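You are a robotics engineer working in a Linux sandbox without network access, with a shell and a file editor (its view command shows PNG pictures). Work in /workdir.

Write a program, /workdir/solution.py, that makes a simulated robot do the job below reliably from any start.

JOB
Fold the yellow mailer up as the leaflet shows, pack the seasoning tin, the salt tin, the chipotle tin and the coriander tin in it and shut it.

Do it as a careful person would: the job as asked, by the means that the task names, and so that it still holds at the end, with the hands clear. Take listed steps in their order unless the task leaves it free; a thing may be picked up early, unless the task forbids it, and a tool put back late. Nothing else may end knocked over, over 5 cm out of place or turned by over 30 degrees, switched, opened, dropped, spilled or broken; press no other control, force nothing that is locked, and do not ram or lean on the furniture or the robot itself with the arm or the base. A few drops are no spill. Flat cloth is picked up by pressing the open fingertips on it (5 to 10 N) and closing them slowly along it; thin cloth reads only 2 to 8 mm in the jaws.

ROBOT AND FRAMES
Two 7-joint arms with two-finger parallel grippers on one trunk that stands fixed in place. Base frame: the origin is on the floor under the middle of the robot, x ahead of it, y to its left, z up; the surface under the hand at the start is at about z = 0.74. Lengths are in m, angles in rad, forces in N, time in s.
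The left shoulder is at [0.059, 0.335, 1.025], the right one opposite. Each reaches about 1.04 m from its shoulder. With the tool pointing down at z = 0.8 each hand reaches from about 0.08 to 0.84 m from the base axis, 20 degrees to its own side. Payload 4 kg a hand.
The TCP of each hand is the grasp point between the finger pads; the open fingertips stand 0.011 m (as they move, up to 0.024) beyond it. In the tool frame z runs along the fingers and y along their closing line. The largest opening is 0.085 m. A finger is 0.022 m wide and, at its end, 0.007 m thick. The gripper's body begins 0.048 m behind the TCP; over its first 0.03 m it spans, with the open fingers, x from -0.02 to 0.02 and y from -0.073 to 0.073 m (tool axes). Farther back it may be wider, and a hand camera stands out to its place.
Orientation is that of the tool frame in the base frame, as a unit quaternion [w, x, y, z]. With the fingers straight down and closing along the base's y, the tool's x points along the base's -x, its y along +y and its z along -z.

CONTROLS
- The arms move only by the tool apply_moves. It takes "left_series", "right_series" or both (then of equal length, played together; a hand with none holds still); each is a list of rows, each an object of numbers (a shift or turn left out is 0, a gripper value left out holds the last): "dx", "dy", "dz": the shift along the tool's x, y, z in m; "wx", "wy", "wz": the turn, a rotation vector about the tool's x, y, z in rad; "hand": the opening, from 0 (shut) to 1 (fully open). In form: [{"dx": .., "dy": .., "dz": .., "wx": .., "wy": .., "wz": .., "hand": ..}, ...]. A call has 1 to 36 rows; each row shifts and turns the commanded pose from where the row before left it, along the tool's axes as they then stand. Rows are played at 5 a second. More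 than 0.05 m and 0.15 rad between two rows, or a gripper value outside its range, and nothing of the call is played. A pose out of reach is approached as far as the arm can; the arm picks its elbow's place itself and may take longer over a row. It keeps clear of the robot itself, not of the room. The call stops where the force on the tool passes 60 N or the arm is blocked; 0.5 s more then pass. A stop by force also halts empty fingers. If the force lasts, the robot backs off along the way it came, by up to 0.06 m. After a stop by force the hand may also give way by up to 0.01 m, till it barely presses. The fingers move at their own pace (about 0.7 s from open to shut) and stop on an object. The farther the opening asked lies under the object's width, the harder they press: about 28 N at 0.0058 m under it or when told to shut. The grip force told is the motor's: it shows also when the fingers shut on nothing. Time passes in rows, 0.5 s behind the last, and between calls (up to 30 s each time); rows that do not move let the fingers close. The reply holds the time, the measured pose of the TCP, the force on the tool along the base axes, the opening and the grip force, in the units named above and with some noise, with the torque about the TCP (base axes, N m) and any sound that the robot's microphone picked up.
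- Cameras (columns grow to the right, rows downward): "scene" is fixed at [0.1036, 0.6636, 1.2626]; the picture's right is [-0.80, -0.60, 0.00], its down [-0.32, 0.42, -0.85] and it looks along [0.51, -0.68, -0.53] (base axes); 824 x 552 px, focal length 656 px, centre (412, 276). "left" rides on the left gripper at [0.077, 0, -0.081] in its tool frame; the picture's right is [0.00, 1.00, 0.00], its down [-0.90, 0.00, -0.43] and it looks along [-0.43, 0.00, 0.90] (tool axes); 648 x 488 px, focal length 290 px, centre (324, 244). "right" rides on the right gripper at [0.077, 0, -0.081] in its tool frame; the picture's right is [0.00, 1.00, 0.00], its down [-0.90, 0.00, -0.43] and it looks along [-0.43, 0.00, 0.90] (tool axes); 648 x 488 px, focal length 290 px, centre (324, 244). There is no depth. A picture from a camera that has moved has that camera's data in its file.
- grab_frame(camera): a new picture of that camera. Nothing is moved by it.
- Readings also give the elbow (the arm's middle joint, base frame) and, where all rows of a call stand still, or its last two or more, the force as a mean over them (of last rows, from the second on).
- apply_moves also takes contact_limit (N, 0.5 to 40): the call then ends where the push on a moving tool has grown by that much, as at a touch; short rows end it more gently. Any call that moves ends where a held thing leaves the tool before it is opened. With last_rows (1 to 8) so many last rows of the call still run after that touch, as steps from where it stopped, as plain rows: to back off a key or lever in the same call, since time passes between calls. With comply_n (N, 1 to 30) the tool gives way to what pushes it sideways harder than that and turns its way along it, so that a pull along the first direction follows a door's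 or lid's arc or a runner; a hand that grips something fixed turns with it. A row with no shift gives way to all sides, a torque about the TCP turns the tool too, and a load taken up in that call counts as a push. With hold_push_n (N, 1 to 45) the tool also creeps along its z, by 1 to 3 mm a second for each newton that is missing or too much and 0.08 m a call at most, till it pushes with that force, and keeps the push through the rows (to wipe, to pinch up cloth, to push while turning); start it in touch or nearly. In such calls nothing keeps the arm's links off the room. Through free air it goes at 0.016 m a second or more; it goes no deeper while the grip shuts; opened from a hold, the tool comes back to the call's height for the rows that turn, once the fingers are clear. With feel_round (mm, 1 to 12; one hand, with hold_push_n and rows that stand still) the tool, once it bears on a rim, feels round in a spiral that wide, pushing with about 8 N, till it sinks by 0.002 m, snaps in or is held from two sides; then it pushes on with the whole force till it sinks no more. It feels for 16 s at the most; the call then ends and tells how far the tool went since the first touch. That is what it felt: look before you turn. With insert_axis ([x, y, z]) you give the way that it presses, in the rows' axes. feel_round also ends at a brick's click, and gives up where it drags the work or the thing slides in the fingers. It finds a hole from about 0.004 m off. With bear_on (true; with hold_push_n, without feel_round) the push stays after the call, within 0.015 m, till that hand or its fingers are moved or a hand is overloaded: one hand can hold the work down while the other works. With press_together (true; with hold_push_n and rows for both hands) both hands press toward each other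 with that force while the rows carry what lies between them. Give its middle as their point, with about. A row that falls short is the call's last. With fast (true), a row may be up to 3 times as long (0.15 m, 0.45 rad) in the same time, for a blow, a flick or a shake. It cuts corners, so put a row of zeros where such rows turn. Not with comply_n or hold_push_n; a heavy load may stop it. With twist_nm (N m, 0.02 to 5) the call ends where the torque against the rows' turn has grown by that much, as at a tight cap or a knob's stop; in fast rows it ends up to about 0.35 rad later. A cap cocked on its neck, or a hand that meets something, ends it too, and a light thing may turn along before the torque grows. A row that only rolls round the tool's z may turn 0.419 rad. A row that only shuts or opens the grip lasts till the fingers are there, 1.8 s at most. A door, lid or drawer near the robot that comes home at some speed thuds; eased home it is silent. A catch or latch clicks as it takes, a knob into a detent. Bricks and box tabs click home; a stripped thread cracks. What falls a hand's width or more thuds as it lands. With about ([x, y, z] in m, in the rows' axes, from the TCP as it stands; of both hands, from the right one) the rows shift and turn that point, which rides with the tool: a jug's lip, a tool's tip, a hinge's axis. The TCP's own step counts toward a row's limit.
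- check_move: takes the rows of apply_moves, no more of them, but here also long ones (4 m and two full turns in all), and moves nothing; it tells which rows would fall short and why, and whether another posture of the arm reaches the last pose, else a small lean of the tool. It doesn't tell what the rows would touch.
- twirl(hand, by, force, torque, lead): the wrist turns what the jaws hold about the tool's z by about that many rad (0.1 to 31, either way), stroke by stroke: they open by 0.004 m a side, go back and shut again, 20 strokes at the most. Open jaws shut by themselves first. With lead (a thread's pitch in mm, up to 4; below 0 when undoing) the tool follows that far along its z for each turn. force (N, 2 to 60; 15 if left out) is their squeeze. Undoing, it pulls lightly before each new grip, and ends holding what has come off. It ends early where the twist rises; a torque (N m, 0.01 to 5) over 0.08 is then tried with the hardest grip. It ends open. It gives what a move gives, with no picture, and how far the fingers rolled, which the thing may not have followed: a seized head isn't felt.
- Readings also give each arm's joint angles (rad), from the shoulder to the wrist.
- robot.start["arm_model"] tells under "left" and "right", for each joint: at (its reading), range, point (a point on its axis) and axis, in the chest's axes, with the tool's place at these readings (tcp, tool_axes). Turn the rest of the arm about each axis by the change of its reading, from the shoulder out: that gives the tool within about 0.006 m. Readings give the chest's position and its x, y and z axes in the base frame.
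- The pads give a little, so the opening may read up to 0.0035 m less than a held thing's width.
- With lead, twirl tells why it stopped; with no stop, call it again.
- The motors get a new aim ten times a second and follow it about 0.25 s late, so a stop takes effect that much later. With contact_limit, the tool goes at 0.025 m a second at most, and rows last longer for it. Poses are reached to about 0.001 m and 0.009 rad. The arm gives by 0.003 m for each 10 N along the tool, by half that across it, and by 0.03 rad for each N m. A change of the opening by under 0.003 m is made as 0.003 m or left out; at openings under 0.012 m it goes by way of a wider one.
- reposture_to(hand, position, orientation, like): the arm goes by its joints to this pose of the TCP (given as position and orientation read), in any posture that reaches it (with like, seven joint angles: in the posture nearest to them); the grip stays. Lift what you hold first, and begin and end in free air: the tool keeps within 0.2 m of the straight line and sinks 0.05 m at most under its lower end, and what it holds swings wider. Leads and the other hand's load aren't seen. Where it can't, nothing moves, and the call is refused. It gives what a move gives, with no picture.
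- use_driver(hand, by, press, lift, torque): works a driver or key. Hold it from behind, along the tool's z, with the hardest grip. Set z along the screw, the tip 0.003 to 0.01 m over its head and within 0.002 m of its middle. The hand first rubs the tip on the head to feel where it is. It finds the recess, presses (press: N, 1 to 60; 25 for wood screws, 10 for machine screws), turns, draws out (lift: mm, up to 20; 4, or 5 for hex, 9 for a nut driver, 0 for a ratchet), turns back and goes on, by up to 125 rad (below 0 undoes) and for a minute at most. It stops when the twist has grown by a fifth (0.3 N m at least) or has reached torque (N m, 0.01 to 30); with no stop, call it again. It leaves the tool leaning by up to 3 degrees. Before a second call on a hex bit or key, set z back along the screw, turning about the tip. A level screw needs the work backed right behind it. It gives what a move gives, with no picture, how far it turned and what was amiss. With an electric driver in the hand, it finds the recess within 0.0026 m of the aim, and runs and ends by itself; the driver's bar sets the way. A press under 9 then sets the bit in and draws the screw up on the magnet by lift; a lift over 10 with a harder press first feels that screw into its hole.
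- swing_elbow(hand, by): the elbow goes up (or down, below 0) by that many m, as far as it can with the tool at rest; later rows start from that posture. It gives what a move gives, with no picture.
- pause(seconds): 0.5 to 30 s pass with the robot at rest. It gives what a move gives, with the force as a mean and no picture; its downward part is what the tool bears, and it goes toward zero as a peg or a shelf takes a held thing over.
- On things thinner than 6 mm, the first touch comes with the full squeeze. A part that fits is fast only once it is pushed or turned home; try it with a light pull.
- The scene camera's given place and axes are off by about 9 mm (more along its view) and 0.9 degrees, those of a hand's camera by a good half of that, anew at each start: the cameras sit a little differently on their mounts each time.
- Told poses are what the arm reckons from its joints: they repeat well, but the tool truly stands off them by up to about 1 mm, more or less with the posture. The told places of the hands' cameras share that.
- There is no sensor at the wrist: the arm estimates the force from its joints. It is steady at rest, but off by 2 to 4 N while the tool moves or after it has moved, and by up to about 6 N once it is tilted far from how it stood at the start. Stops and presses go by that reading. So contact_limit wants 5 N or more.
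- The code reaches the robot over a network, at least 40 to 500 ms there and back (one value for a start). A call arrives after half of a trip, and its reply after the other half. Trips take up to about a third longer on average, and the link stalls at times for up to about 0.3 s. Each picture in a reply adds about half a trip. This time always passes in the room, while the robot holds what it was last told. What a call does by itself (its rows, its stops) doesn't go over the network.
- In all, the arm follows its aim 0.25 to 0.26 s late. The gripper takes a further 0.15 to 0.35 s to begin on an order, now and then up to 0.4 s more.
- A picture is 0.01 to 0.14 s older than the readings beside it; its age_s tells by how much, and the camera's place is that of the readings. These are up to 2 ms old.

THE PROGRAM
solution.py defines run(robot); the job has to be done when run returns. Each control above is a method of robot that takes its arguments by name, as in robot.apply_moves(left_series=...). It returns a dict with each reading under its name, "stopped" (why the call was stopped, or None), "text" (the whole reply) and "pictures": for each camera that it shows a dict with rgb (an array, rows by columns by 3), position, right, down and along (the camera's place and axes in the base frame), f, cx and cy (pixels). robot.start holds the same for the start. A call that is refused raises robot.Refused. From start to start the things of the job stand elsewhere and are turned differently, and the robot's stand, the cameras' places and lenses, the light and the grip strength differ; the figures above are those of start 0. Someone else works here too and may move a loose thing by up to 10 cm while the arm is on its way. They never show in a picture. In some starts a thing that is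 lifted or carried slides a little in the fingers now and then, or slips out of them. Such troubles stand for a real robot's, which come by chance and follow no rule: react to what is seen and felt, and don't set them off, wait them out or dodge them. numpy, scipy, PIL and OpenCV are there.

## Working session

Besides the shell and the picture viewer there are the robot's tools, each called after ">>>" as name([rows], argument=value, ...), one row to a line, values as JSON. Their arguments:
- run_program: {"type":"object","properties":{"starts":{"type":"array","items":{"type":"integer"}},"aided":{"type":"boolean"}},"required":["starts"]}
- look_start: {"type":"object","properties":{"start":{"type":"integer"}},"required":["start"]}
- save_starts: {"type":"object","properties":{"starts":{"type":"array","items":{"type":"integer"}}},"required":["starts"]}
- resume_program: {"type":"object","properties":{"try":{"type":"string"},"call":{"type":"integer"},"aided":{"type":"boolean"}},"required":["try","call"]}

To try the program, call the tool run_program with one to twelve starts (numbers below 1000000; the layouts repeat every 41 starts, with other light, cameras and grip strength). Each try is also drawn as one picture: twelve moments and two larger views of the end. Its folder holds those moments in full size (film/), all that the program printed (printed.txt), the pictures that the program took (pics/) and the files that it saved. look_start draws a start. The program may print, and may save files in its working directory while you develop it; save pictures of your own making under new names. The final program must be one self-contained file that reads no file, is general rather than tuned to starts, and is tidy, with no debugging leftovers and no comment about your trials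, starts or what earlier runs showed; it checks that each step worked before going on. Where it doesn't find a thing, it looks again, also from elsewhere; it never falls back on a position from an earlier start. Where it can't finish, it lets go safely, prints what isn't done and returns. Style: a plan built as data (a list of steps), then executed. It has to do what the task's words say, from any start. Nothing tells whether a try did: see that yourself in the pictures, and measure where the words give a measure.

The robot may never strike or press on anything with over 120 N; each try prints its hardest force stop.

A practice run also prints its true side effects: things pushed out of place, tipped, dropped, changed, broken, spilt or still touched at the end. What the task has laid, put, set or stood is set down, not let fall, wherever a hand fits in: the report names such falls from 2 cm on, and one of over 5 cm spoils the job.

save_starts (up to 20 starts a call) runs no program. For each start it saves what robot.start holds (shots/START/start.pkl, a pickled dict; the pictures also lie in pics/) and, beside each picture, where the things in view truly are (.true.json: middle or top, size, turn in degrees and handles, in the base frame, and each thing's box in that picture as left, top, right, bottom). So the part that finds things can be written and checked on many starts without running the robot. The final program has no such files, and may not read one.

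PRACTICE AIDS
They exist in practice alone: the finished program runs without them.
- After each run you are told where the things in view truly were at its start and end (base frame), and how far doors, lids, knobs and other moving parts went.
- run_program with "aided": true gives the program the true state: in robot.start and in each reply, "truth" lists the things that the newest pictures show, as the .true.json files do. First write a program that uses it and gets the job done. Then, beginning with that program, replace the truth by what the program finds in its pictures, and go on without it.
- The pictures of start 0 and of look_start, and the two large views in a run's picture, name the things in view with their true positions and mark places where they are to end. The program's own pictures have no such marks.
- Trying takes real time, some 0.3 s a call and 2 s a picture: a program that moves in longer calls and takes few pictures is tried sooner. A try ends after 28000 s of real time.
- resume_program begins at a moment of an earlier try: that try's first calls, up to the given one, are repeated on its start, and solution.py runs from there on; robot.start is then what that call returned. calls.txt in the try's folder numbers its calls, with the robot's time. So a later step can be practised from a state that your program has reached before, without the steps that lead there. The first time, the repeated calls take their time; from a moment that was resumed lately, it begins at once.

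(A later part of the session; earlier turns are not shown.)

```bash
cd /workdir && cat src/c_eyes.py src/d_job.py
```

```text
# ---------------------------------------------------------------- pictures

def disc(radius):
    return cv2.getStructuringElement(cv2.MORPH_ELLIPSE, (2 * radius + 1, 2 * radius + 1))


def wood_colour(pictures):
    """The table's colour in one camera: the commonest one that is warm but not yellow."""
    pixels = np.vstack([picture["rgb"][::4, ::4].reshape(-1, 3) for picture in pictures]) + 1.0
    shares = pixels / pixels[:, :1]
    warm = (shares[:, 2] > 0.42) & (shares[:, 2] < 0.82) & (pixels[:, 0] > 70)
    return np.median(shares[warm], axis=0) * np.median(pixels[warm, 0])


class Shot:
    """A hand camera's picture, sorted by colour relative to the table's."""

    def __init__(self, picture, side, wood, mount_error):
        self.side = side
        self.told_place = to_world(picture["position"])
        self.told_axes = BASE_TO_WORLD @ np.column_stack([picture[axis] for axis in ("right", "down", "along")])
        self.focal, self.centre = picture["f"], vec(picture["cx"], picture["cy"]) - 0.5
        self.mount(mount_error)
        rgb = cv2.GaussianBlur(picture["rgb"].astype(np.float32), (0, 0), 0.7) / wood.astype(np.float32)
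        red, green, blue = np.moveaxis(rgb + 0.02, 2, 0)
        warm, cool = np.log(red / green), np.log(blue / green)
        plain = (abs(warm) < 0.12) & (cool > -0.33) & (cool < 0.12) & (green > 0.4)
        exposure = np.median(green[plain]) if plain.mean() > 0.03 else 1.0
        light = green / exposure
        self.yellow = ((green - blue) / exposure).astype(np.float32)
        self.wood = plain & (light > 0.45)
        self.board = (cool < -0.7) & (warm > -0.15) & (warm < 0.45) & (light > 0.2)
        dark = (rgb.max(axis=2) < 0.33 * exposure) & ~self.board
        self.hidden = cv2.dilate(cv2.morphologyEx(dark.astype(np.uint8), cv2.MORPH_OPEN, disc(5)), disc(3))
        self.label = (cool > 0.08) & (abs(warm) < 0.3) & (light > 0.85)
        self.lids = {"seasoning": (warm > 0.8) & (red > 0.25 * exposure),
                     "salt": (warm < -0.4) & (cool < -0.3) & (light > 0.2),
                     "coriander": (warm < -0.4) & (cool > 0.35) & (light > 0.15),
                     "chipotle": (warm > 0.12) & (warm < 0.7) & (light > 0.12) & (light < 0.72)}

    def mount(self, error):
        self.place = self.told_place + self.told_axes @ error[:3]
        self.axes = self.told_axes @ rotation(np.radians(error[3:]))

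    def project(self, points):
        local = (points - self.place) @ self.axes
        return self.centre + self.focal * local[..., :2] / np.maximum(local[..., 2:], 1e-3)

    def rays(self, pixels):
        return np.column_stack([(pixels - self.centre) / self.focal, np.ones(len(pixels))]) @ self.axes.T

    @staticmethod
    def read(image, pixels, outside=0):
        """The image's values at a two-dimensional array of pixel places."""
        pixels = np.clip(pixels, -100, 5000).astype(np.float32)
        return cv2.remap(image.astype(np.float32), pixels, None, cv2.INTER_LINEAR, borderValue=outside)


def grid(xs, ys, height):
    x, y = np.meshgrid(xs, ys)
    return np.dstack([x, y, np.full(x.shape, float(height))])


def overlay(shots, points, *layers):
    """Each layer of the pictures at a grid of points, averaged over the pictures in which a point shows."""
    sums, count = [0] * len(layers), 0
    for shot in shots:
        pixels = shot.project(points)
        shown = 1 - shot.read(shot.hidden, pixels, outside=1)
        count = count + shown
        sums = [total + shown * shot.read(layer(shot), pixels) for total, layer in zip(sums, layers)]
    return [total / np.maximum(count, 1) for total in sums]


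# ---------------------------------------------------------------- finding the mailer

Rim = namedtuple("Rim", "panel point outward cut")
PANEL_NAMES = list(PANELS)


def panel_edges(name):
    """Each edge of a panel: its ends, its outward normal, and whether it is cut rather than creased."""
    outline = PANELS[name].outline
    creases = [(vec(*p.hinge), vec(*p.outward)) for key, p in PANELS.items() if p.parent and name in (key, p.parent)]
    for start, end in zip(outline, np.roll(outline, -1, axis=0)):
        normal = vec(end[1] - start[1], start[0] - end[0]) / np.linalg.norm(end - start)
        creased = any(abs((start - at) @ out) + abs((end - at) @ out) < 1 for at, out in creases)
        along_ears = name in ("front", "back") and normal[1] == 0
        yield start, end, normal, not (creased or along_ears)


def make_rim(spacing=5):
    samples = []
    for index, name in enumerate(PANELS):
        for start, end, normal, cut in panel_edges(name):
            count = max(1, int(np.linalg.norm(end - start) / spacing))
            samples += [(index, start + (end - start) * (i + 0.5) / count, normal, cut) for i in range(count)]
    return Rim(*map(np.array, zip(*samples)))


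def make_slabs():
    """Each panel as planes (normal, offset) that bound it, and which of these are cut edges."""
    slabs = []
    for name in PANELS:
        planes = [(0, 0, 1, BOARD, False), (0, 0, -1, 0, False)]
        planes += [(*normal, 0, normal @ start, cut) for start, _, normal, cut in panel_edges(name)]
        planes = np.array(planes, float)
        slabs.append((planes[:, :3], planes[:, 3], planes[:, 4] > 0))
    return slabs


RIM, SLABS = make_rim(), make_slabs()


def world_frames(place, angles):
    turn = rot_z(place[2])
    frames = fold(angles)
    axes = np.array([turn @ frames[name][0] for name in PANELS])
    return axes, place_points(place, np.array([frames[name][1] for name in PANELS]))


def cast(frames, origin, rays):
    """For each ray the panel whose yellow it meets first, or -1 for a cut edge or nothing."""
    nearest, met = np.full(len(rays), np.inf), np.full(len(rays), -1)
    for index, (axes, shift, (normals, offsets, cut)) in enumerate(zip(*frames, SLABS)):
        rate = rays @ (axes @ normals.T) + 1e-12
        reach = (offsets - normals @ (axes.T @ (origin - shift))) / rate
        entries = np.where(rate < 0, reach, -np.inf)
        entry = entries.max(axis=1)
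        hit = (entry < np.where(rate > 0, reach, np.inf).min(axis=1)) & (entry > 0) & (entry < nearest)
        nearest[hit] = entry[hit]
        met[hit] = np.where(cut[entries[hit].argmax(axis=1)], -1, index)
    return met


def carry(frames, panel, points):
    return np.einsum("nij,nj->ni", frames[0][panel], points) + frames[1][panel]


Match = namedtuple("Match", "panel point normal pixel found")


def match_rim(shot, frames, window, chosen=slice(None), overlaps=False):
    """Where the yellow should end in a picture, and the nearest places within a window where it does.
    With overlaps, a change of shade also counts where one panel stands in front of another."""
    panel, point, outward, _ = (column[chosen] for column in RIM)
    facing = np.einsum("ni,ni->n", frames[0][:, :, 2], shot.place - frames[1]) > BOARD / 2
    point = np.column_stack([point, BOARD * facing[panel]])
    flat = np.zeros((len(panel), 1))
    pixel, beyond, along = (shot.project(carry(frames, panel, point + step)) for step in (
        0, np.hstack([outward, flat]), np.hstack([-outward[:, 1:], outward[:, :1], flat])))
    normal = (along - pixel)[:, ::-1] * (1, -1)
    normal *= np.sign(np.einsum("ni,ni->n", normal, beyond - pixel))[:, None]
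    normal /= np.linalg.norm(normal, axis=1, keepdims=True) + 1e-9
    keep = shot.read(shot.hidden, pixel[None], outside=1)[0] < 0.5
    keep &= ((pixel > 8) & (pixel < 2 * shot.centre - 8)).all(axis=1)
    keep &= (carry(frames, panel, point) - shot.place) @ shot.axes[:, 2] > 110
    keep[keep] = cast(frames, shot.place, shot.rays((pixel - 2.5 * normal)[keep])) == panel[keep]
    overlap = np.zeros(len(keep), bool)
    if overlaps:
        behind = cast(frames, shot.place, shot.rays((pixel + 4 * normal)[keep]))
        overlap[keep] = (behind >= 0) & (behind != panel[keep]) & RIM.cut[chosen][keep]
    keep[keep] = overlap[keep] | (cast(frames, shot.place, shot.rays((pixel + 1.2 * normal)[keep])) < 0)
    panel, point, normal, pixel, overlap = (column[keep] for column in (panel, point, normal, pixel, overlap))
    if not len(panel):
        return Match(panel, point, normal, pixel, np.zeros(0, bool))
    offsets = np.arange(-window - 2, window + 2.01, 0.5)
    profile = shot.read(shot.yellow, pixel[:, None] + offsets[:, None] * normal[:, None])
    drop = profile[:, :-4] - profile[:, 4:]
    drop[overlap] = 2 * abs(drop[overlap])
    offsets = offsets[2:-2]
    peaks = (drop[:, 1:-1] >= drop[:, :-2]) & (drop[:, 1:-1] >= drop[:, 2:])
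    peaks &= (drop[:, 1:-1] > 0.22 * profile[:, 1:-5]) & (drop[:, 1:-1] > 0.05) & (profile[:, 1:-5] > 0.14)
    best = 1 + (peaks * np.sqrt(abs(drop[:, 1:-1])) * np.exp(-(offsets[1:-1] / window) ** 2)).argmax(axis=1)
    before, peak, after = (drop[np.arange(len(best)), best + i] for i in (-1, 0, 1))
    offset = offsets[best] + np.clip(0.25 * (after - before) / (2 * peak - before - after + 1e-9), -0.5, 0.5)
    return Match(panel, point, normal, pixel + offset[:, None] * normal, peaks.any(axis=1))


def search_place(shots, angles, xs, ys, yaws):
    """The place on a grid at which the mailer covers the most yellow and the least bare table."""
    middles = np.array([panel.outline.mean(axis=0) for panel in PANELS.values()])
    panel = RIM.panel[::7]
    inset = 0.85 * RIM.point[::7] + 0.15 * middles[panel]
    points = carry(world_frames((0, 0, 0), angles), panel, np.column_stack([inset, np.full(len(panel), BOARD)]))
    places = grid(xs, ys, 0).reshape(-1, 1, 3)
    weights = [shot.board.astype(np.float32) - shot.wood for shot in shots]
    scores = np.array([sum(shot.read(weight, shot.project(places + points @ rot_z(yaw).T)).sum(axis=1)
                           for shot, weight in zip(shots, weights)) for yaw in yaws])
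    turn, spot_index = np.unravel_index(scores.argmax(), scores.shape)
    return vec(*places[spot_index, 0, :2], yaws[turn])


def span(middle, reach, step):
    return middle + np.arange(-reach, reach + step / 2, step)


def find_place(shots, angles, around, reach, turn):
    for distance, step, angle, angle_step in ((reach, 20, turn, 10), (25, 5, 10, 2.5)):
        around = search_place(shots, angles, span(around[0], distance, step), span(around[1], distance, step),
                              span(around[2], angle, angle_step))
    return around


def fit_mailer(shots, place, angles, free=(), windows=(10, 5, 2.5), chosen=slice(None), errors=None):
    """Refines the place and the free creases on the yellow's edges; also the cameras' mounts, if given."""
    def unpack(x):
        if errors is not None:
            for side, error in zip(SIDES, x[-12:].reshape(2, 6)):
                errors[side] = error
            for shot in shots:
                shot.mount(errors[shot.side])
        return x[:3], {**angles, **dict(zip(free, x[3:]))}

    def misfit(x, matches):
        frames = world_frames(*unpack(x))
        gaps = [np.einsum("ni,ni->n", shot.project(carry(frames, m.panel, m.point)) - m.pixel, m.normal)[m.found]
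                for shot, m in zip(shots, matches)]
        return np.concatenate(gaps + [(x - first) / leeway])

    first = vec(*place, *(angles.get(name, 0) for name in free))
    leeway = vec(3, 3, 1, *[12] * len(free))
    if errors is not None:
        first = np.concatenate([first, errors[RIGHT], errors[LEFT]])
        leeway = np.concatenate([10 * leeway, 2 * [10, 10, 10, 2, 2, 2]])
    x = first
    for window in windows:
        frames = world_frames(*unpack(x))
        matches = [match_rim(shot, frames, window, chosen) for shot in shots]
        x = least_squares(misfit, x, args=(matches,), loss="cauchy", f_scale=window / 4, max_nfev=12, xtol=1e-5).x
    return unpack(x)


def agreement(shots, place, angles, chosen=slice(None), window=2.0, overlaps=False):
    """How many of the expected edge points are found in the pictures, and how many are expected."""
    frames = world_frames(place, angles)
    found = np.concatenate([match_rim(shot, frames, window, chosen, overlaps).found for shot in shots])
    return int(found.sum()), len(found)


def carried_by(name):
    names = [name]
    for other, panel in PANELS.items():
        if panel.parent in names:
            names.append(other)
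    return np.isin(RIM.panel, [PANEL_NAMES.index(other) for other in names])


def merit(shots, place, angles, name):
    """How well the pictures bear out the edges of a panel and of all that it carries."""
    found, expected = agreement(shots, place, angles, carried_by(name), 3.0, True)
    return found - 0.3 * expected


def outline_misfit(shots, place, angles):
    """At how many spots of the pictures there is yellow but should be none, or the other way round."""
    frames, total = world_frames(place, angles), 0
    for shot in shots:
        pixels = grid(*(np.arange(0, 2 * middle, 4) for middle in shot.centre), 0)[..., :2]
        expected = cast(frames, shot.place, shot.rays(pixels.reshape(-1, 2))).reshape(pixels.shape[:2]) >= 0
        total += (abs(shot.read(shot.board, pixels) - expected) * (1 - shot.read(shot.hidden, pixels))).sum()
    return total


def scan_crease(shots, place, angles, name, low, high):
    """The angle of a crease that fits the pictures best, or else the one nearest to that expected."""
    def score(angle):
        return merit(shots, place, {**angles, name: angle}, name) - 0.04 * abs(angle - angles.get(name, 0))
    return max(np.arange(low, high + 1, 2.5 if name in ("back", "lid") else 5), key=score)


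# ---------------------------------------------------------------- finding the tins and the free table

Tin = namedtuple("Tin", "place score")


def tin_pattern(name, yaw, cell):
    """What a tin's top looks like: coloured ends round a white label, and neither outside."""
    width, length = TINS[name]
    steps = span(0, cell * round(48 / cell), cell)
    across, along = np.moveaxis(abs(grid(steps, steps, 0) @ rot_z(yaw))[..., :2], 2, 0)
    inside = lambda w, l: np.clip(np.minimum(w / 2 - across, l / 2 - along) / cell + 0.5, 0, 1)
    top, label = inside(width, length), inside(width - 4, 0.65 * length)
    ends, ring = top - label, inside(width + 12, length + 12) - top
    ends, label, ring = (area / area.sum() for area in (ends, label, ring))
    return np.float32(ends - 0.5 * ring - 0.7 * label), np.float32(label - 0.5 * ring - 0.7 * ends)


def search_tin(shots, name, xs, ys, yaws, height):
    colour, white = overlay(shots, grid(xs, ys, height), lambda shot: shot.lids[name], lambda shot: shot.label)
    best = Tin(None, -1)
    for yaw in yaws:
        responses = [cv2.filter2D(np.float32(layer), -1, pattern, borderType=cv2.BORDER_CONSTANT)
                     for layer, pattern in zip((colour, white), tin_pattern(name, yaw, xs[1] - xs[0]))]
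        scores = np.sqrt(np.maximum(responses[0], 0) * np.maximum(responses[1], 0))
        row, column = np.unravel_index(scores.argmax(), scores.shape)
        if scores[row, column] > best.score:
            best = Tin(vec(xs[column], ys[row], yaw), scores[row, column])
    return best


def find_tin(shots, name, around, reach, height=TIN_HEIGHT):
    """The place of a tin whose top is at this height, or None."""
    x, y, yaw = search_tin(shots, name, span(around[0], reach[0] + 45, 3), span(around[1], reach[1] + 45, 3),
                           span(0, 90, 12), height).place
    tin = search_tin(shots, name, span(x, 55, 1), span(y, 55, 1), span(yaw, 10, 1.25), height)
    return tin.place if tin.score > 0.45 else None


class TableMap:
    """The free table top as a raster, with its front edge and the foot of whatever stands at the back."""
    CELL = 5
    XS, YS = span(0, 700, CELL), span(550, 500, CELL)

    def __init__(self, shots, covered):
        wood, = overlay(shots, grid(self.XS, self.YS, 0), lambda shot: shot.wood)
        covered = cv2.dilate(covered, disc(3))
        bare = (covered == 0) & (abs(self.XS) < 500)
        rows = (wood ** 2 * bare).sum(axis=1) / bare.sum(axis=1)
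        self.edge = self.YS[1 + (rows[3:90] - rows[:87]).argmax()]
        free = np.uint8((wood > 0.45) | (covered > 0)) * np.uint8(self.YS[:, None] > self.edge)
        free = cv2.morphologyEx(cv2.morphologyEx(free, cv2.MORPH_CLOSE, disc(2)), cv2.MORPH_OPEN, disc(4))
        _, labels, stats, _ = cv2.connectedComponentsWithStats(free)
        self.free = np.uint8(labels == 1 + stats[1:, cv2.CC_STAT_AREA].argmax())
        blocked = (self.free == 0) & (self.YS[:, None] > self.edge + 300)
        self.back = self.YS[blocked[:, abs(self.XS) < 150].any(axis=1)].min(initial=self.YS[-1])
        self.to_blocked = self.distances(np.uint8(blocked))
        self.to_rim = self.distances(1 - self.free)

    @classmethod
    def distances(cls, mask):
        return cls.CELL * cv2.distanceTransform(1 - mask, cv2.DIST_L2, 5)

    @classmethod
    def cells(cls, points):
        cells = np.round((np.asarray(points)[..., :2] - (cls.XS[0], cls.YS[0])) / cls.CELL).astype(np.int32)
        return np.clip(cells, 0, (len(cls.XS) - 1, len(cls.YS) - 1)).astype(np.int32)

    @classmethod
    def value(cls, raster, points):
        cells = cls.cells(points)
        return raster[cells[..., 1], cells[..., 0]]

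    @classmethod
    def cover(cls, polygons):
        mask = np.zeros((len(cls.YS), len(cls.XS)), np.uint8)
        for polygon in polygons:
            cv2.fillConvexPoly(mask, cls.cells(polygon), 1)
        return mask


def lay(place, outline):
    return place_points(place, np.column_stack([outline, np.zeros(len(outline))]))[:, :2]


def blank_outlines(place):
    return [lay(place, panel.outline) for panel in PANELS.values()]


def tin_outline(name, place, margin=0):
    x, y = vec(*TINS[name]) / 2 + margin
    return lay(place, rectangle(-x, x, -y, y))


# ---------------------------------------------------------------- what is known, and moves in the mailer's frame

def rest_pose(side):
    return pose(side, 200, -20, 190, 78, 0, 18)


def touch(angles, name, x, y, axes, off=0):
    """The pose in which the shut fingertips touch a panel's outer face at the blank's point (x, y)."""
    normal = -fold(angles)[name][0][:, 2]
    across, along = abs(axes.T @ normal)[:2]
    stand_off = BOARD / 2 + 9 * across + 4.5 * along + 2 * np.hypot(across, along) + off
    return Pose(spot(angles, name, x, y) + normal * stand_off, axes, 0)


class Job:
    def __init__(self, robot):
        self.arms = Arms(robot)
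        self.wood = {}
        self.mount_errors = {side: np.zeros(6) for side in SIDES}
        self.table = None
        self.place = None
        self.angles = {}
        self.rolled = set()
        self.presses = 0
        self.tins = {}
        self.packed = set()

    def angle(self, name):
        return self.angles.get(name, 0)

    def picture(self, side):
        return self.arms.call("grab_frame", camera=NAME[side])["pictures"][NAME[side]]

    def shots(self, sides=SIDES):
        for side in SIDES:
            if self.arms.aim[side].tip[2] > 35:
                self.arms.adopt(side)
        return [Shot(self.picture(side), side, self.wood[side], self.mount_errors[side]) for side in sides]

    def look(self, scans=(), sides=SIDES):
        """Measures the mailer anew; scans = {crease: (low, high)} are searched over their whole range.
        Returns how far the mailer had moved."""
        shots, scans = self.shots(sides), dict(scans)
        known = ~np.any([carried_by(name) for name in scans] + [RIM.panel < 0], axis=0)

        def share(place):
            found, expected = agreement(shots, place, self.angles, known, 3.0)
            return found / (expected + 10)

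        place = fit_mailer(shots, self.place, self.angles, chosen=known)[0]
        if share(place) < 0.55:
            elsewhere = find_place(shots, self.angles, self.place, 120, 40)
            place = max(place, fit_mailer(shots, elsewhere, self.angles, chosen=known)[0], key=share)
        if share(place) < 0.3:
            raise Trouble("the mailer is not seen as it should be")
        angles = dict(self.angles)
        for name, (low, high) in scans.items():
            angles[name] = scan_crease(shots, place, angles, name, low, high)
        before = self.place
        free = [name for name in angles if name in scans or name in ("front", "back")]
        self.place, self.angles = fit_mailer(shots, place, angles, free, (5, 3, 2))
        return np.linalg.norm(self.place[:2] - before[:2]) + 2 * abs(wrap(self.place[2] - before[2]))

    def measure(self, side, crease, low, high):
        """Measures one crease from close by, while the mailer is held in its place."""
        self.angles[crease] = scan_crease(self.shots([side]), self.place, self.angles, crease, low, high)
        return self.angles[crease]

    def check_unmoved(self, side):
        if self.look(sides=[side]) > 25:
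            raise Trouble("the mailer has been moved")

    def in_mailer(self, p):
        turn = rot_z(-self.place[2])
        return Pose(turn @ (p.tip - vec(*self.place[:2], 0)), turn @ p.axes, p.gap)

    def in_world(self, p):
        return Pose(place_points(self.place, p.tip), rot_z(self.place[2]) @ p.axes, p.gap)

    def aim(self, side):
        return self.in_mailer(self.arms.aim[side])

    def together(self, paths, step=40, **options):
        paths = {side: [self.in_world(p) for p in poses] for side, poses in paths.items()}
        self.arms.move(paths, step, **options)

    def go(self, side, poses, step=40, **options):
        self.together({side: poses}, step, **options)

    def lift(self, side, height, step=40):
        self.go(side, [shifted(self.aim(side), z=height)], step)

    def draw_back(self, side, distance):
        self.go(side, [drawn_back(self.aim(side), distance)])

    def set_gap(self, side, gap):
        self.go(side, [self.aim(side)._replace(gap=gap)] * 3)

    def rest(self, *sides):
        self.together({side: [rest_pose(side)] for side in sides or SIDES})
        for side in sides or SIDES:
            self.settle(side, ELBOW_HIGH)

    def settle(self, side, like):
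        """Gives a resting arm a known posture, so that its elbow stays off the trunk and the room."""
        change = abs(self.arms.joints(side) - like).max()
        if change > 0.4:
            p = shifted(rest_pose(side), side * 80, 0, 110) if change > 1.3 else rest_pose(side)
            self.go(side, [p])
            self.arms.reposture(side, self.in_world(p), like)
            self.go(side, [rest_pose(side)])

    def hold(self, side, p, depth, approach=()):
        """Presses the fingertips on flat board at the pose's x and y, where a last look shows it to be."""
        height = BOARD + 11 * abs(p.axes[2, 0]) + (p.gap / 2 + 6.5) * abs(p.axes[2, 1])
        p = p._replace(tip=vec(*p.tip[:2], height))
        self.go(side, [*approach] or [shifted(p, z=95)])
        self.check_unmoved(-side)
        self.go(side, [shifted(p, z=6)], 20)
        self.go(side, [shifted(p, z=-depth)], 8)
        if abs(self.in_mailer(self.arms.measured(side)).tip[2] - height) > 8:
            raise Trouble("the holding fingers did not land on the board")

    def get_clear(self):
        """Lets go and takes both hands up and aside."""
        for side in SIDES:
            width = self.arms.measured(side).gap
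            if width > self.arms.aim[side].gap + 2:
                self.arms.move({side: [self.arms.aim[side]._replace(gap=min(width + 14, FULL_GAP))] * 3})
        for side in SIDES:
            p = self.arms.aim[side]
            if p.tip[2] < 200:
                p = drawn_back(p, 70)
                self.arms.move({side: [p, shifted(p, z=max(0, 200 - p.tip[2]))]}, 15)
        for side in sorted(SIDES, key=lambda side: -side * self.arms.aim[side].tip[0]):
            goal = pose(side, 280, 420, 300, 80)
            self.arms.move({side: [self.arms.aim[side]._replace(tip=goal.tip)]})
            self.arms.reposture(side, goal)
        self.arms.move({side: [pose(side, 220, 420, 240, 78, 0, 18)] for side in SIDES})
```

```bash
cd /workdir && cat src/e_prepare.py src/g_plan.py
```

```text
# ---------------------------------------------------------------- looking round

SURVEY_VIEWS = [(220, 330, 320, 80), (340, 520, 320, 60), (260, 450, 300, 0), (220, 500, 280, -70),
                (200, 440, 200, 78, 0, 18)]
SPARE_VIEWS = [(330, 430, 280, -150), (420, 360, 320, 20), (200, 580, 320, 60)]


def search_table(job, shots, names):
    """Looks for these tins all over the table and notes the ones that are found."""
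    for name in names:
        place = find_tin(shots, name, (0, 500), (600, 380))
        if place is not None:
            job.tins[name] = place


def survey(job):
    """Finds the blank, the tins and the free table, and calibrates the cameras on the blank's outline."""
    arms = job.arms
    arms.move({side: [Pose(vec(*arms.aim[side].tip[:2], 340), arms.aim[side].axes, 0)] for side in SIDES})
    for side in sorted(SIDES, key=lambda side: -side * arms.aim[side].tip[0]):
        arms.reposture(side, pose(side, 220, 400, 330, 80))
    pictures = {side: [] for side in SIDES}
    for views in (SURVEY_VIEWS, SPARE_VIEWS):
        for view in views:
            arms.move({side: [pose(side, *view)] for side in SIDES})
            for side in SIDES:
                pictures[side].append(job.picture(side))
        job.wood = {side: wood_colour(pictures[side]) for side in SIDES}
        shots = [Shot(picture, side, job.wood[side], job.mount_errors[side])
                 for side in SIDES for picture in pictures[side]]
        place = find_place(shots[::2] + shots[5:6], {}, (0, 470, 0), 320, 180)
        place = fit_mailer(shots, place, {}, windows=(14, 8, 4, 2.5, 2.5), errors=job.mount_errors)[0]
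        search_table(job, shots, TINS)
        found, expected = agreement(shots, place, {})
        if found > 0.7 * expected and len(job.tins) == len(TINS):
            job.place = place
            covered = blank_outlines(place) + [tin_outline(name, at, 10) for name, at in job.tins.items()]
            job.table = TableMap(shots, TableMap.cover(covered))
            return
    raise Trouble("the blank or a tin is not in sight")


# ---------------------------------------------------------------- handling the tins

Grasp = namedtuple("Grasp", "side pose width room")
WORK_Y = 465
HUB = vec(0, 40, 0)
BLANK_RADIUS = 232
PACKING_LEAN = 5


def work_place(job, depth_needed):
    """Where the mailer is worked on, when it takes up so much of the table behind its floor's middle."""
    return vec(0, min(max(WORK_Y, job.table.edge + 135), job.table.back - depth_needed), 0)


def ready_pose(job, side):
    return pose(side, 270, work_place(job, 150)[1], 190, 60)


def get_ready(job):
    job.arms.move({side: [ready_pose(job, side)] for side in SIDES})


def within_reach(side, p):
    return 275 < np.linalg.norm(tcp(p) - 310 * p.axes[:, 2] - vec(side * 335, 59, 285)) < 700


def gap_to_rectangle(points, size, place):
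    local = abs((points - vec(*place[:2], 0)) @ rot_z(place[2]))[:, :2] - vec(*size) / 2
    return (np.linalg.norm(np.maximum(local, 0), axis=1) + np.minimum(local.max(axis=1), 0)).min()


def room_for(job, name, p):
    """How far the hand that takes a tin in this pose stays from the other tins, the box and the room."""
    fingers = vec(*[(x, s * (p.gap / 2 + y), 0) for x in (-11, 0, 11) for y in (0, 10) for s in SIDES])
    body = vec((100, 0, -120), (-55, 0, -120), (0, 75, -90), (0, -75, -90), (0, 0, -300))
    fingers, body = p.tip + fingers @ p.axes.T, p.tip + body @ p.axes.T
    gaps = [gap_to_rectangle(fingers, TINS[other], at) for other, at in job.tins.items() if other != name]
    gaps.append((TableMap.value(job.table.to_blocked, body) + 0.2 * body[:, 2]).min() / 4 - 4)
    if job.rolled:
        lid = vec(*place_points(job.place, vec(0, 60, 0))[:2], job.place[2])
        gaps += [gap_to_rectangle(fingers, (190, 115), job.place), gap_to_rectangle(body, (260, 30), lid)]
    return min(8, *gaps)


def grasps(job, name, for_packing=False):
    """Ways to take a tin, the best first. Only some of them leave it fit to go into the mailer."""
    place = job.tins[name]
    side = RIGHT if place[0] > 0 else LEFT
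    options = []
    for quarter in (0, 2) if for_packing else range(4):
        width = TINS[name][quarter % 2]
        opening = min(width + 16, FULL_GAP - 2)
        for lean in (PACKING_LEAN,) if for_packing else (0, -12, 12, -22, 22):
            turn = rot_z(place[2] + 90 * quarter)
            p = Pose(vec(*place[:2], 4 + 0.1 * abs(lean)) + turn @ vec(0, -lean / 6, 0),
                     turn @ rot_x(lean) @ tool(RIGHT, 90), opening)
            yaw = np.degrees(attitude(side, p.axes)[2])
            if not (-150 < (yaw if side == RIGHT else 180 - yaw) < 60 and within_reach(side, p)):
                continue
            room = room_for(job, name, p)
            options.append((room - 0.1 * abs(lean) - 2 * (quarter % 2), Grasp(side, p, width, room)))
    return [grasp for _, grasp in sorted(options, key=lambda option: -option[0]) if grasp.room > 2 or not for_packing]


def relocate_tin(job, name):
    """Looks for a lost tin from the places of the survey."""
    job.tins.pop(name, None)
    shots = []
    for view in SURVEY_VIEWS[::-1] + SPARE_VIEWS:
        job.arms.move({side: [pose(side, *view)] for side in SIDES})
        shots += job.shots()
        search_table(job, shots[-4:], [name])
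        if name in job.tins:
            return get_ready(job)
    raise Trouble(f"the {name} tin is not in sight")


def holding(job, grasp):
    return job.arms.measured(grasp.side).gap > grasp.width - 5.5


def pick_up(job, name, for_packing):
    """Takes a tin off the table, looking at it on the way down. Returns the grasp, or None if it has moved."""
    arms, options = job.arms, grasps(job, name, for_packing)
    if not options:
        raise Trouble(f"the {name} tin is out of reach")
    side = options[0].side
    ready = ready_pose(job, side)
    way = lambda g: [g.pose._replace(tip=ready.tip), shifted(g.pose, z=110), g.pose]
    grasp = next((option for option in options if arms.reaches(side, way(option))), options[0])
    arms.move({side: way(grasp)[:2]})
    for height, reach in ((40, 120), (0, 40)):
        before, seen = job.tins[name], find_tin(job.shots([side]), name, job.tins[name], (reach, reach))
        if seen is None:
            del job.tins[name]
        else:
            job.tins[name] = seen
        if seen is None or np.linalg.norm(seen[:2] - before[:2]) > 12 or abs(wrap(seen[2] - before[2], 180)) > 12:
            arms.move({side: [shifted(grasp.pose, z=130), ready]})
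            return None
        turn = rot_z(wrap(seen[2] - before[2], 180))
        tip = turn @ (grasp.pose.tip - vec(*before[:2], 0)) + vec(*seen[:2], 0)
        grasp = grasp._replace(pose=Pose(tip, turn @ grasp.pose.axes, grasp.pose.gap))
        arms.move({side: [shifted(grasp.pose, z=height)]}, 12 if height == 0 else 30)
    if arms.measured(side).tip[2] > grasp.pose.tip[2] + 5:
        raise Trouble(f"a finger has landed on the {name} tin")
    grasp = grasp._replace(pose=grasp.pose._replace(gap=grasp.width - 8))
    arms.move({side: [grasp.pose]})
    arms.move({side: [shifted(grasp.pose, z=30)]}, 15)
    if not holding(job, grasp):
        raise Trouble(f"the {name} tin is not in the hand")
    return grasp


def take(job, name, for_packing):
    """Picks a tin up wherever it now lies. Returns None if it must first be put somewhere handier."""
    for _ in range(4):
        if name not in job.tins:
            relocate_tin(job, name)
        if for_packing and not grasps(job, name, True):
            return None
        grasp = pick_up(job, name, for_packing)
        if grasp:
            return grasp
    raise Trouble(f"the {name} tin does not stay in its place")


def set_down(job, grasp, p):
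    """Lowers the held tin until it stands, lets go and lifts the hand."""
    arms, side = job.arms, grasp.side
    arms.move({side: [shifted(p, z=14)]}, 25)
    held = holding(job, grasp)
    if held:
        arms.move({side: [shifted(p, z=-2)]}, 3, contact_limit=6)
    opened = arms.aim[side]._replace(gap=grasp.width + 6)
    arms.move({side: [opened] * 3})
    arms.move({side: [shifted(opened, z=25), shifted(opened, z=95)]}, 20)
    return held


def turning_hub(job):
    """Where the middle of the flat blank lies while it is turned."""
    return vec(0, min(work_place(job, 280)[1] + HUB[1], job.table.back - BLANK_RADIUS - 15), 0)


def distance_to_work(job):
    """For each cell of the table, how far it is from where the mailer and the hands have yet to go."""
    outlines = [rectangle(-255, 255, 0, 1100)]
    if not job.angles:
        shift = turning_hub(job) - place_points(job.place, HUB)
        for share in np.linspace(0, 1, 12):
            outlines += blank_outlines(job.place + share * shift)
    return TableMap.distances(TableMap.cover(outlines))


def tins_in_the_way(job):
    distances = distance_to_work(job)
    return [name for name in TINS if name not in job.packed and (
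        name not in job.tins or TableMap.value(distances, tin_outline(name, job.tins[name])).min() < 12)]


def free_spot(job, name, side):
    table = job.table
    cells = grid(table.XS, table.YS, 0)[..., :2]
    cost = np.linalg.norm(cells - (side * 330, work_place(job, 150)[1]), axis=2)
    margins = [distance_to_work(job) - 62, table.to_rim - 60, table.to_blocked - 110, cells[..., 1] - 380]
    margins += [np.linalg.norm(cells - at[:2], axis=2) - 100 for other, at in job.tins.items() if other != name]
    cost += 20 * sum(np.maximum(-margin, 0) for margin in margins) + 1e4 * (side * cells[..., 0] < 0)
    return cells.reshape(-1, 2)[cost.argmin()]


def put_aside(job, name):
    stand_aside(job, name, take(job, name, False))


def stand_aside(job, name, grasp):
    """Carries the held tin to a free spot and sets it down there."""
    side, goal = grasp.side, free_spot(job, name, grasp.side)
    p = shifted(grasp.pose, *(goal - job.tins[name][:2]))
    job.arms.move({side: [shifted(p, z=job.arms.aim[side].tip[2] - p.tip[2])]}, 25)
    set_down(job, grasp, p)
    del job.tins[name]
    seen = find_tin(job.shots([side]), name, goal, (60, 60))
    job.arms.move({side: [ready_pose(job, side)]})
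    if seen is None:
        raise Trouble(f"the {name} tin was lost on the way")
    job.tins[name] = seen


def clear_work_place(job):
    """Moves the tins that are in the way aside, those with the most room for the fingers first."""
    def room(name):
        return max([grasp.room for grasp in grasps(job, name)], default=-99) if name in job.tins else 99
    for _ in range(2 * len(TINS)):
        names = tins_in_the_way(job)
        if names:
            put_aside(job, max(names, key=room))


# ---------------------------------------------------------------- sliding the blank

def slide(job, hub, goal, turn, spread):
    """Drags the mailer under two fingers, so that its point hub gets to goal while it turns."""
    def finger(side, share, height):
        middle = start + share * (goal - start)
        return Pose(middle + rot_z(turn * (share - 0.5)) @ vec(side * spread, 0, height), tool(side, 80, 0, 18), 0)

    start = place_points(job.place, hub)
    job.arms.move({side: [finger(side, 0, 110)] for side in SIDES})
    if job.look() > 25:
        return
    job.arms.move({side: [finger(side, 0, 12)] for side in SIDES}, 30)
    job.arms.move({side: [finger(side, 0, -5)] for side in SIDES}, 8)
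    job.arms.move({side: [finger(side, share, -5) for share in np.linspace(0, 1, 7)[1:]] for side in SIDES}, 12)
    job.arms.move({side: [finger(side, 1, 12), shifted(finger(side, 1, 170), x=side * 60)] for side in SIDES}, 25)
    job.place = vec(*(goal - rot_z(job.place[2] + turn) @ hub)[:2], wrap(job.place[2] + turn))
    job.look()


def lies_at(job, goal, leeway=1):
    off = abs(job.place - goal)
    return off[0] < 15 * leeway and off[1] < 8 * leeway and abs(wrap(job.place[2])) < 3 * leeway


def square_up(job):
    """Brings the flat blank in front of the robot, with the lid away from it."""
    goal = work_place(job, 280)
    get_ready(job)
    job.look()
    for _ in range(12):
        turn = wrap(-job.place[2])
        if lies_at(job, goal) or tins_in_the_way(job):
            break
        if abs(turn) < 10:
            slide(job, HUB, goal + HUB, turn, 90)
        elif np.linalg.norm(turning_hub(job) - place_points(job.place, HUB)) > 40:
            slide(job, HUB, turning_hub(job), 0, 90)
        else:
            slide(job, HUB, turning_hub(job), np.clip(turn, -65, 65), 90)


def bring_back(job):
    """Slides the half-made mailer by its flat side walls to where the hands have the most room."""
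    goal = work_place(job, 150)
    for _ in range(3):
        if not lies_at(job, goal, 2):
            slide(job, np.zeros(3), goal, wrap(-job.place[2]), 135)
    job.rest()


# ---------------------------------------------------------------- the plan

Step = namedtuple("Step", "name action creases done tries essential", defaults=[4, True])


def at_least(limit, *creases):
    return lambda job: all(job.angle(name) >= limit for name in creases)


def prepare(job):
    clear_work_place(job)
    square_up(job)


def make_plan():
    """Each step: what it does, the creases to measure afterwards with their ranges, and when it is done."""
    walls = {"front": (50, 110), "back": (50, 110)}
    plan = [Step("find the blank and the tins", survey, {}, lambda job: job.table is not None),
            Step("lay the blank square, clear of the tins", prepare, {},
                 lambda job: lies_at(job, work_place(job, 280), 1.5) and not tins_in_the_way(job)),
            Step("raise the back wall", raise_back_wall, {"back": (0, 100)}, at_least(38, "back")),
            Step("set the back wall upright", set_back_wall,
                 {"back": (30, 120), **dict.fromkeys(both("back ear"), (-60, 10))}, at_least(76, "back")),
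            Step("slide the mailer to the middle", bring_back, {}, lambda job: lies_at(job, work_place(job, 150), 3)),
            Step("set the front wall upright", set_front_wall,
                 {"front": (0, 120), **dict.fromkeys(both("front ear"), (-60, 10))}, at_least(76, "front"))]
    for side in SIDES:
        ears = [part("front ear", side), part("back ear", side)]
        plan.append(Step(f"fold the {NAME[side]} ears in", partial(fold_ears, side=side),
                         {**walls, **dict.fromkeys(ears, (-60, 120))}, at_least(62, *ears)))
    plan.append(Step("right the front and back walls", partial(right_walls, side=LEFT), walls, at_least(85, *walls)))
    for side in SIDES:
        plan.append(Step(f"roll the {NAME[side]} side wall", partial(roll_side, side=side),
                         {part("outer", side): (0, 95)}, lambda job, side=side: side in job.rolled))
    plan.append(Step("press the tabs home", press_tabs_home, walls,
                     lambda job: job.presses and job.arms.clicks >= 2, tries=2, essential=False))
    for name in SLOTS:
        plan.append(Step(f"pack the {name} tin", partial(pack, name=name), {},
                         lambda job, name=name: name in job.packed))
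    plan.append(Step("bend the tuck flap", bend_flap, {"flap": (0, 120)}, at_least(40, "flap")))
    for side in SIDES:
        wing = part("wing", side)
        plan.append(Step(f"bend the {wing} in", partial(bend_wing, side=side), {wing: (0, 130)}, at_least(82, wing)))
    plan.append(Step("shut the lid", shut_lid, {}, lambda job: lid_tilt(job) > 85))
    return plan


def attempt(name, action, *arguments):
    try:
        action(*arguments)
    except Trouble as trouble:
        print(f"{name}: {trouble}")
        return False
    return True


def carry_out(job, step):
    for _ in range(step.tries):
        if step.done(job):
            break
        if not attempt(step.name, step.action, job):
            if not any(attempt("get clear", job.get_clear) for _ in range(3)):
                return False
        if job.place is not None:
            attempt("look at the mailer", job.look, step.creases)
    return step.done(job)


def run(robot):
    job, plan = Job(robot), make_plan()
    undone = []
    for index, step in enumerate(plan):
        if not carry_out(job, step):
            undone += plan[index:] if step.essential else [step]
            if step.essential:
                break
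    if undone:
        print("Not done: " + "; ".join(step.name for step in undone))
    else:
        print("The mailer is folded, packed and shut.")
```

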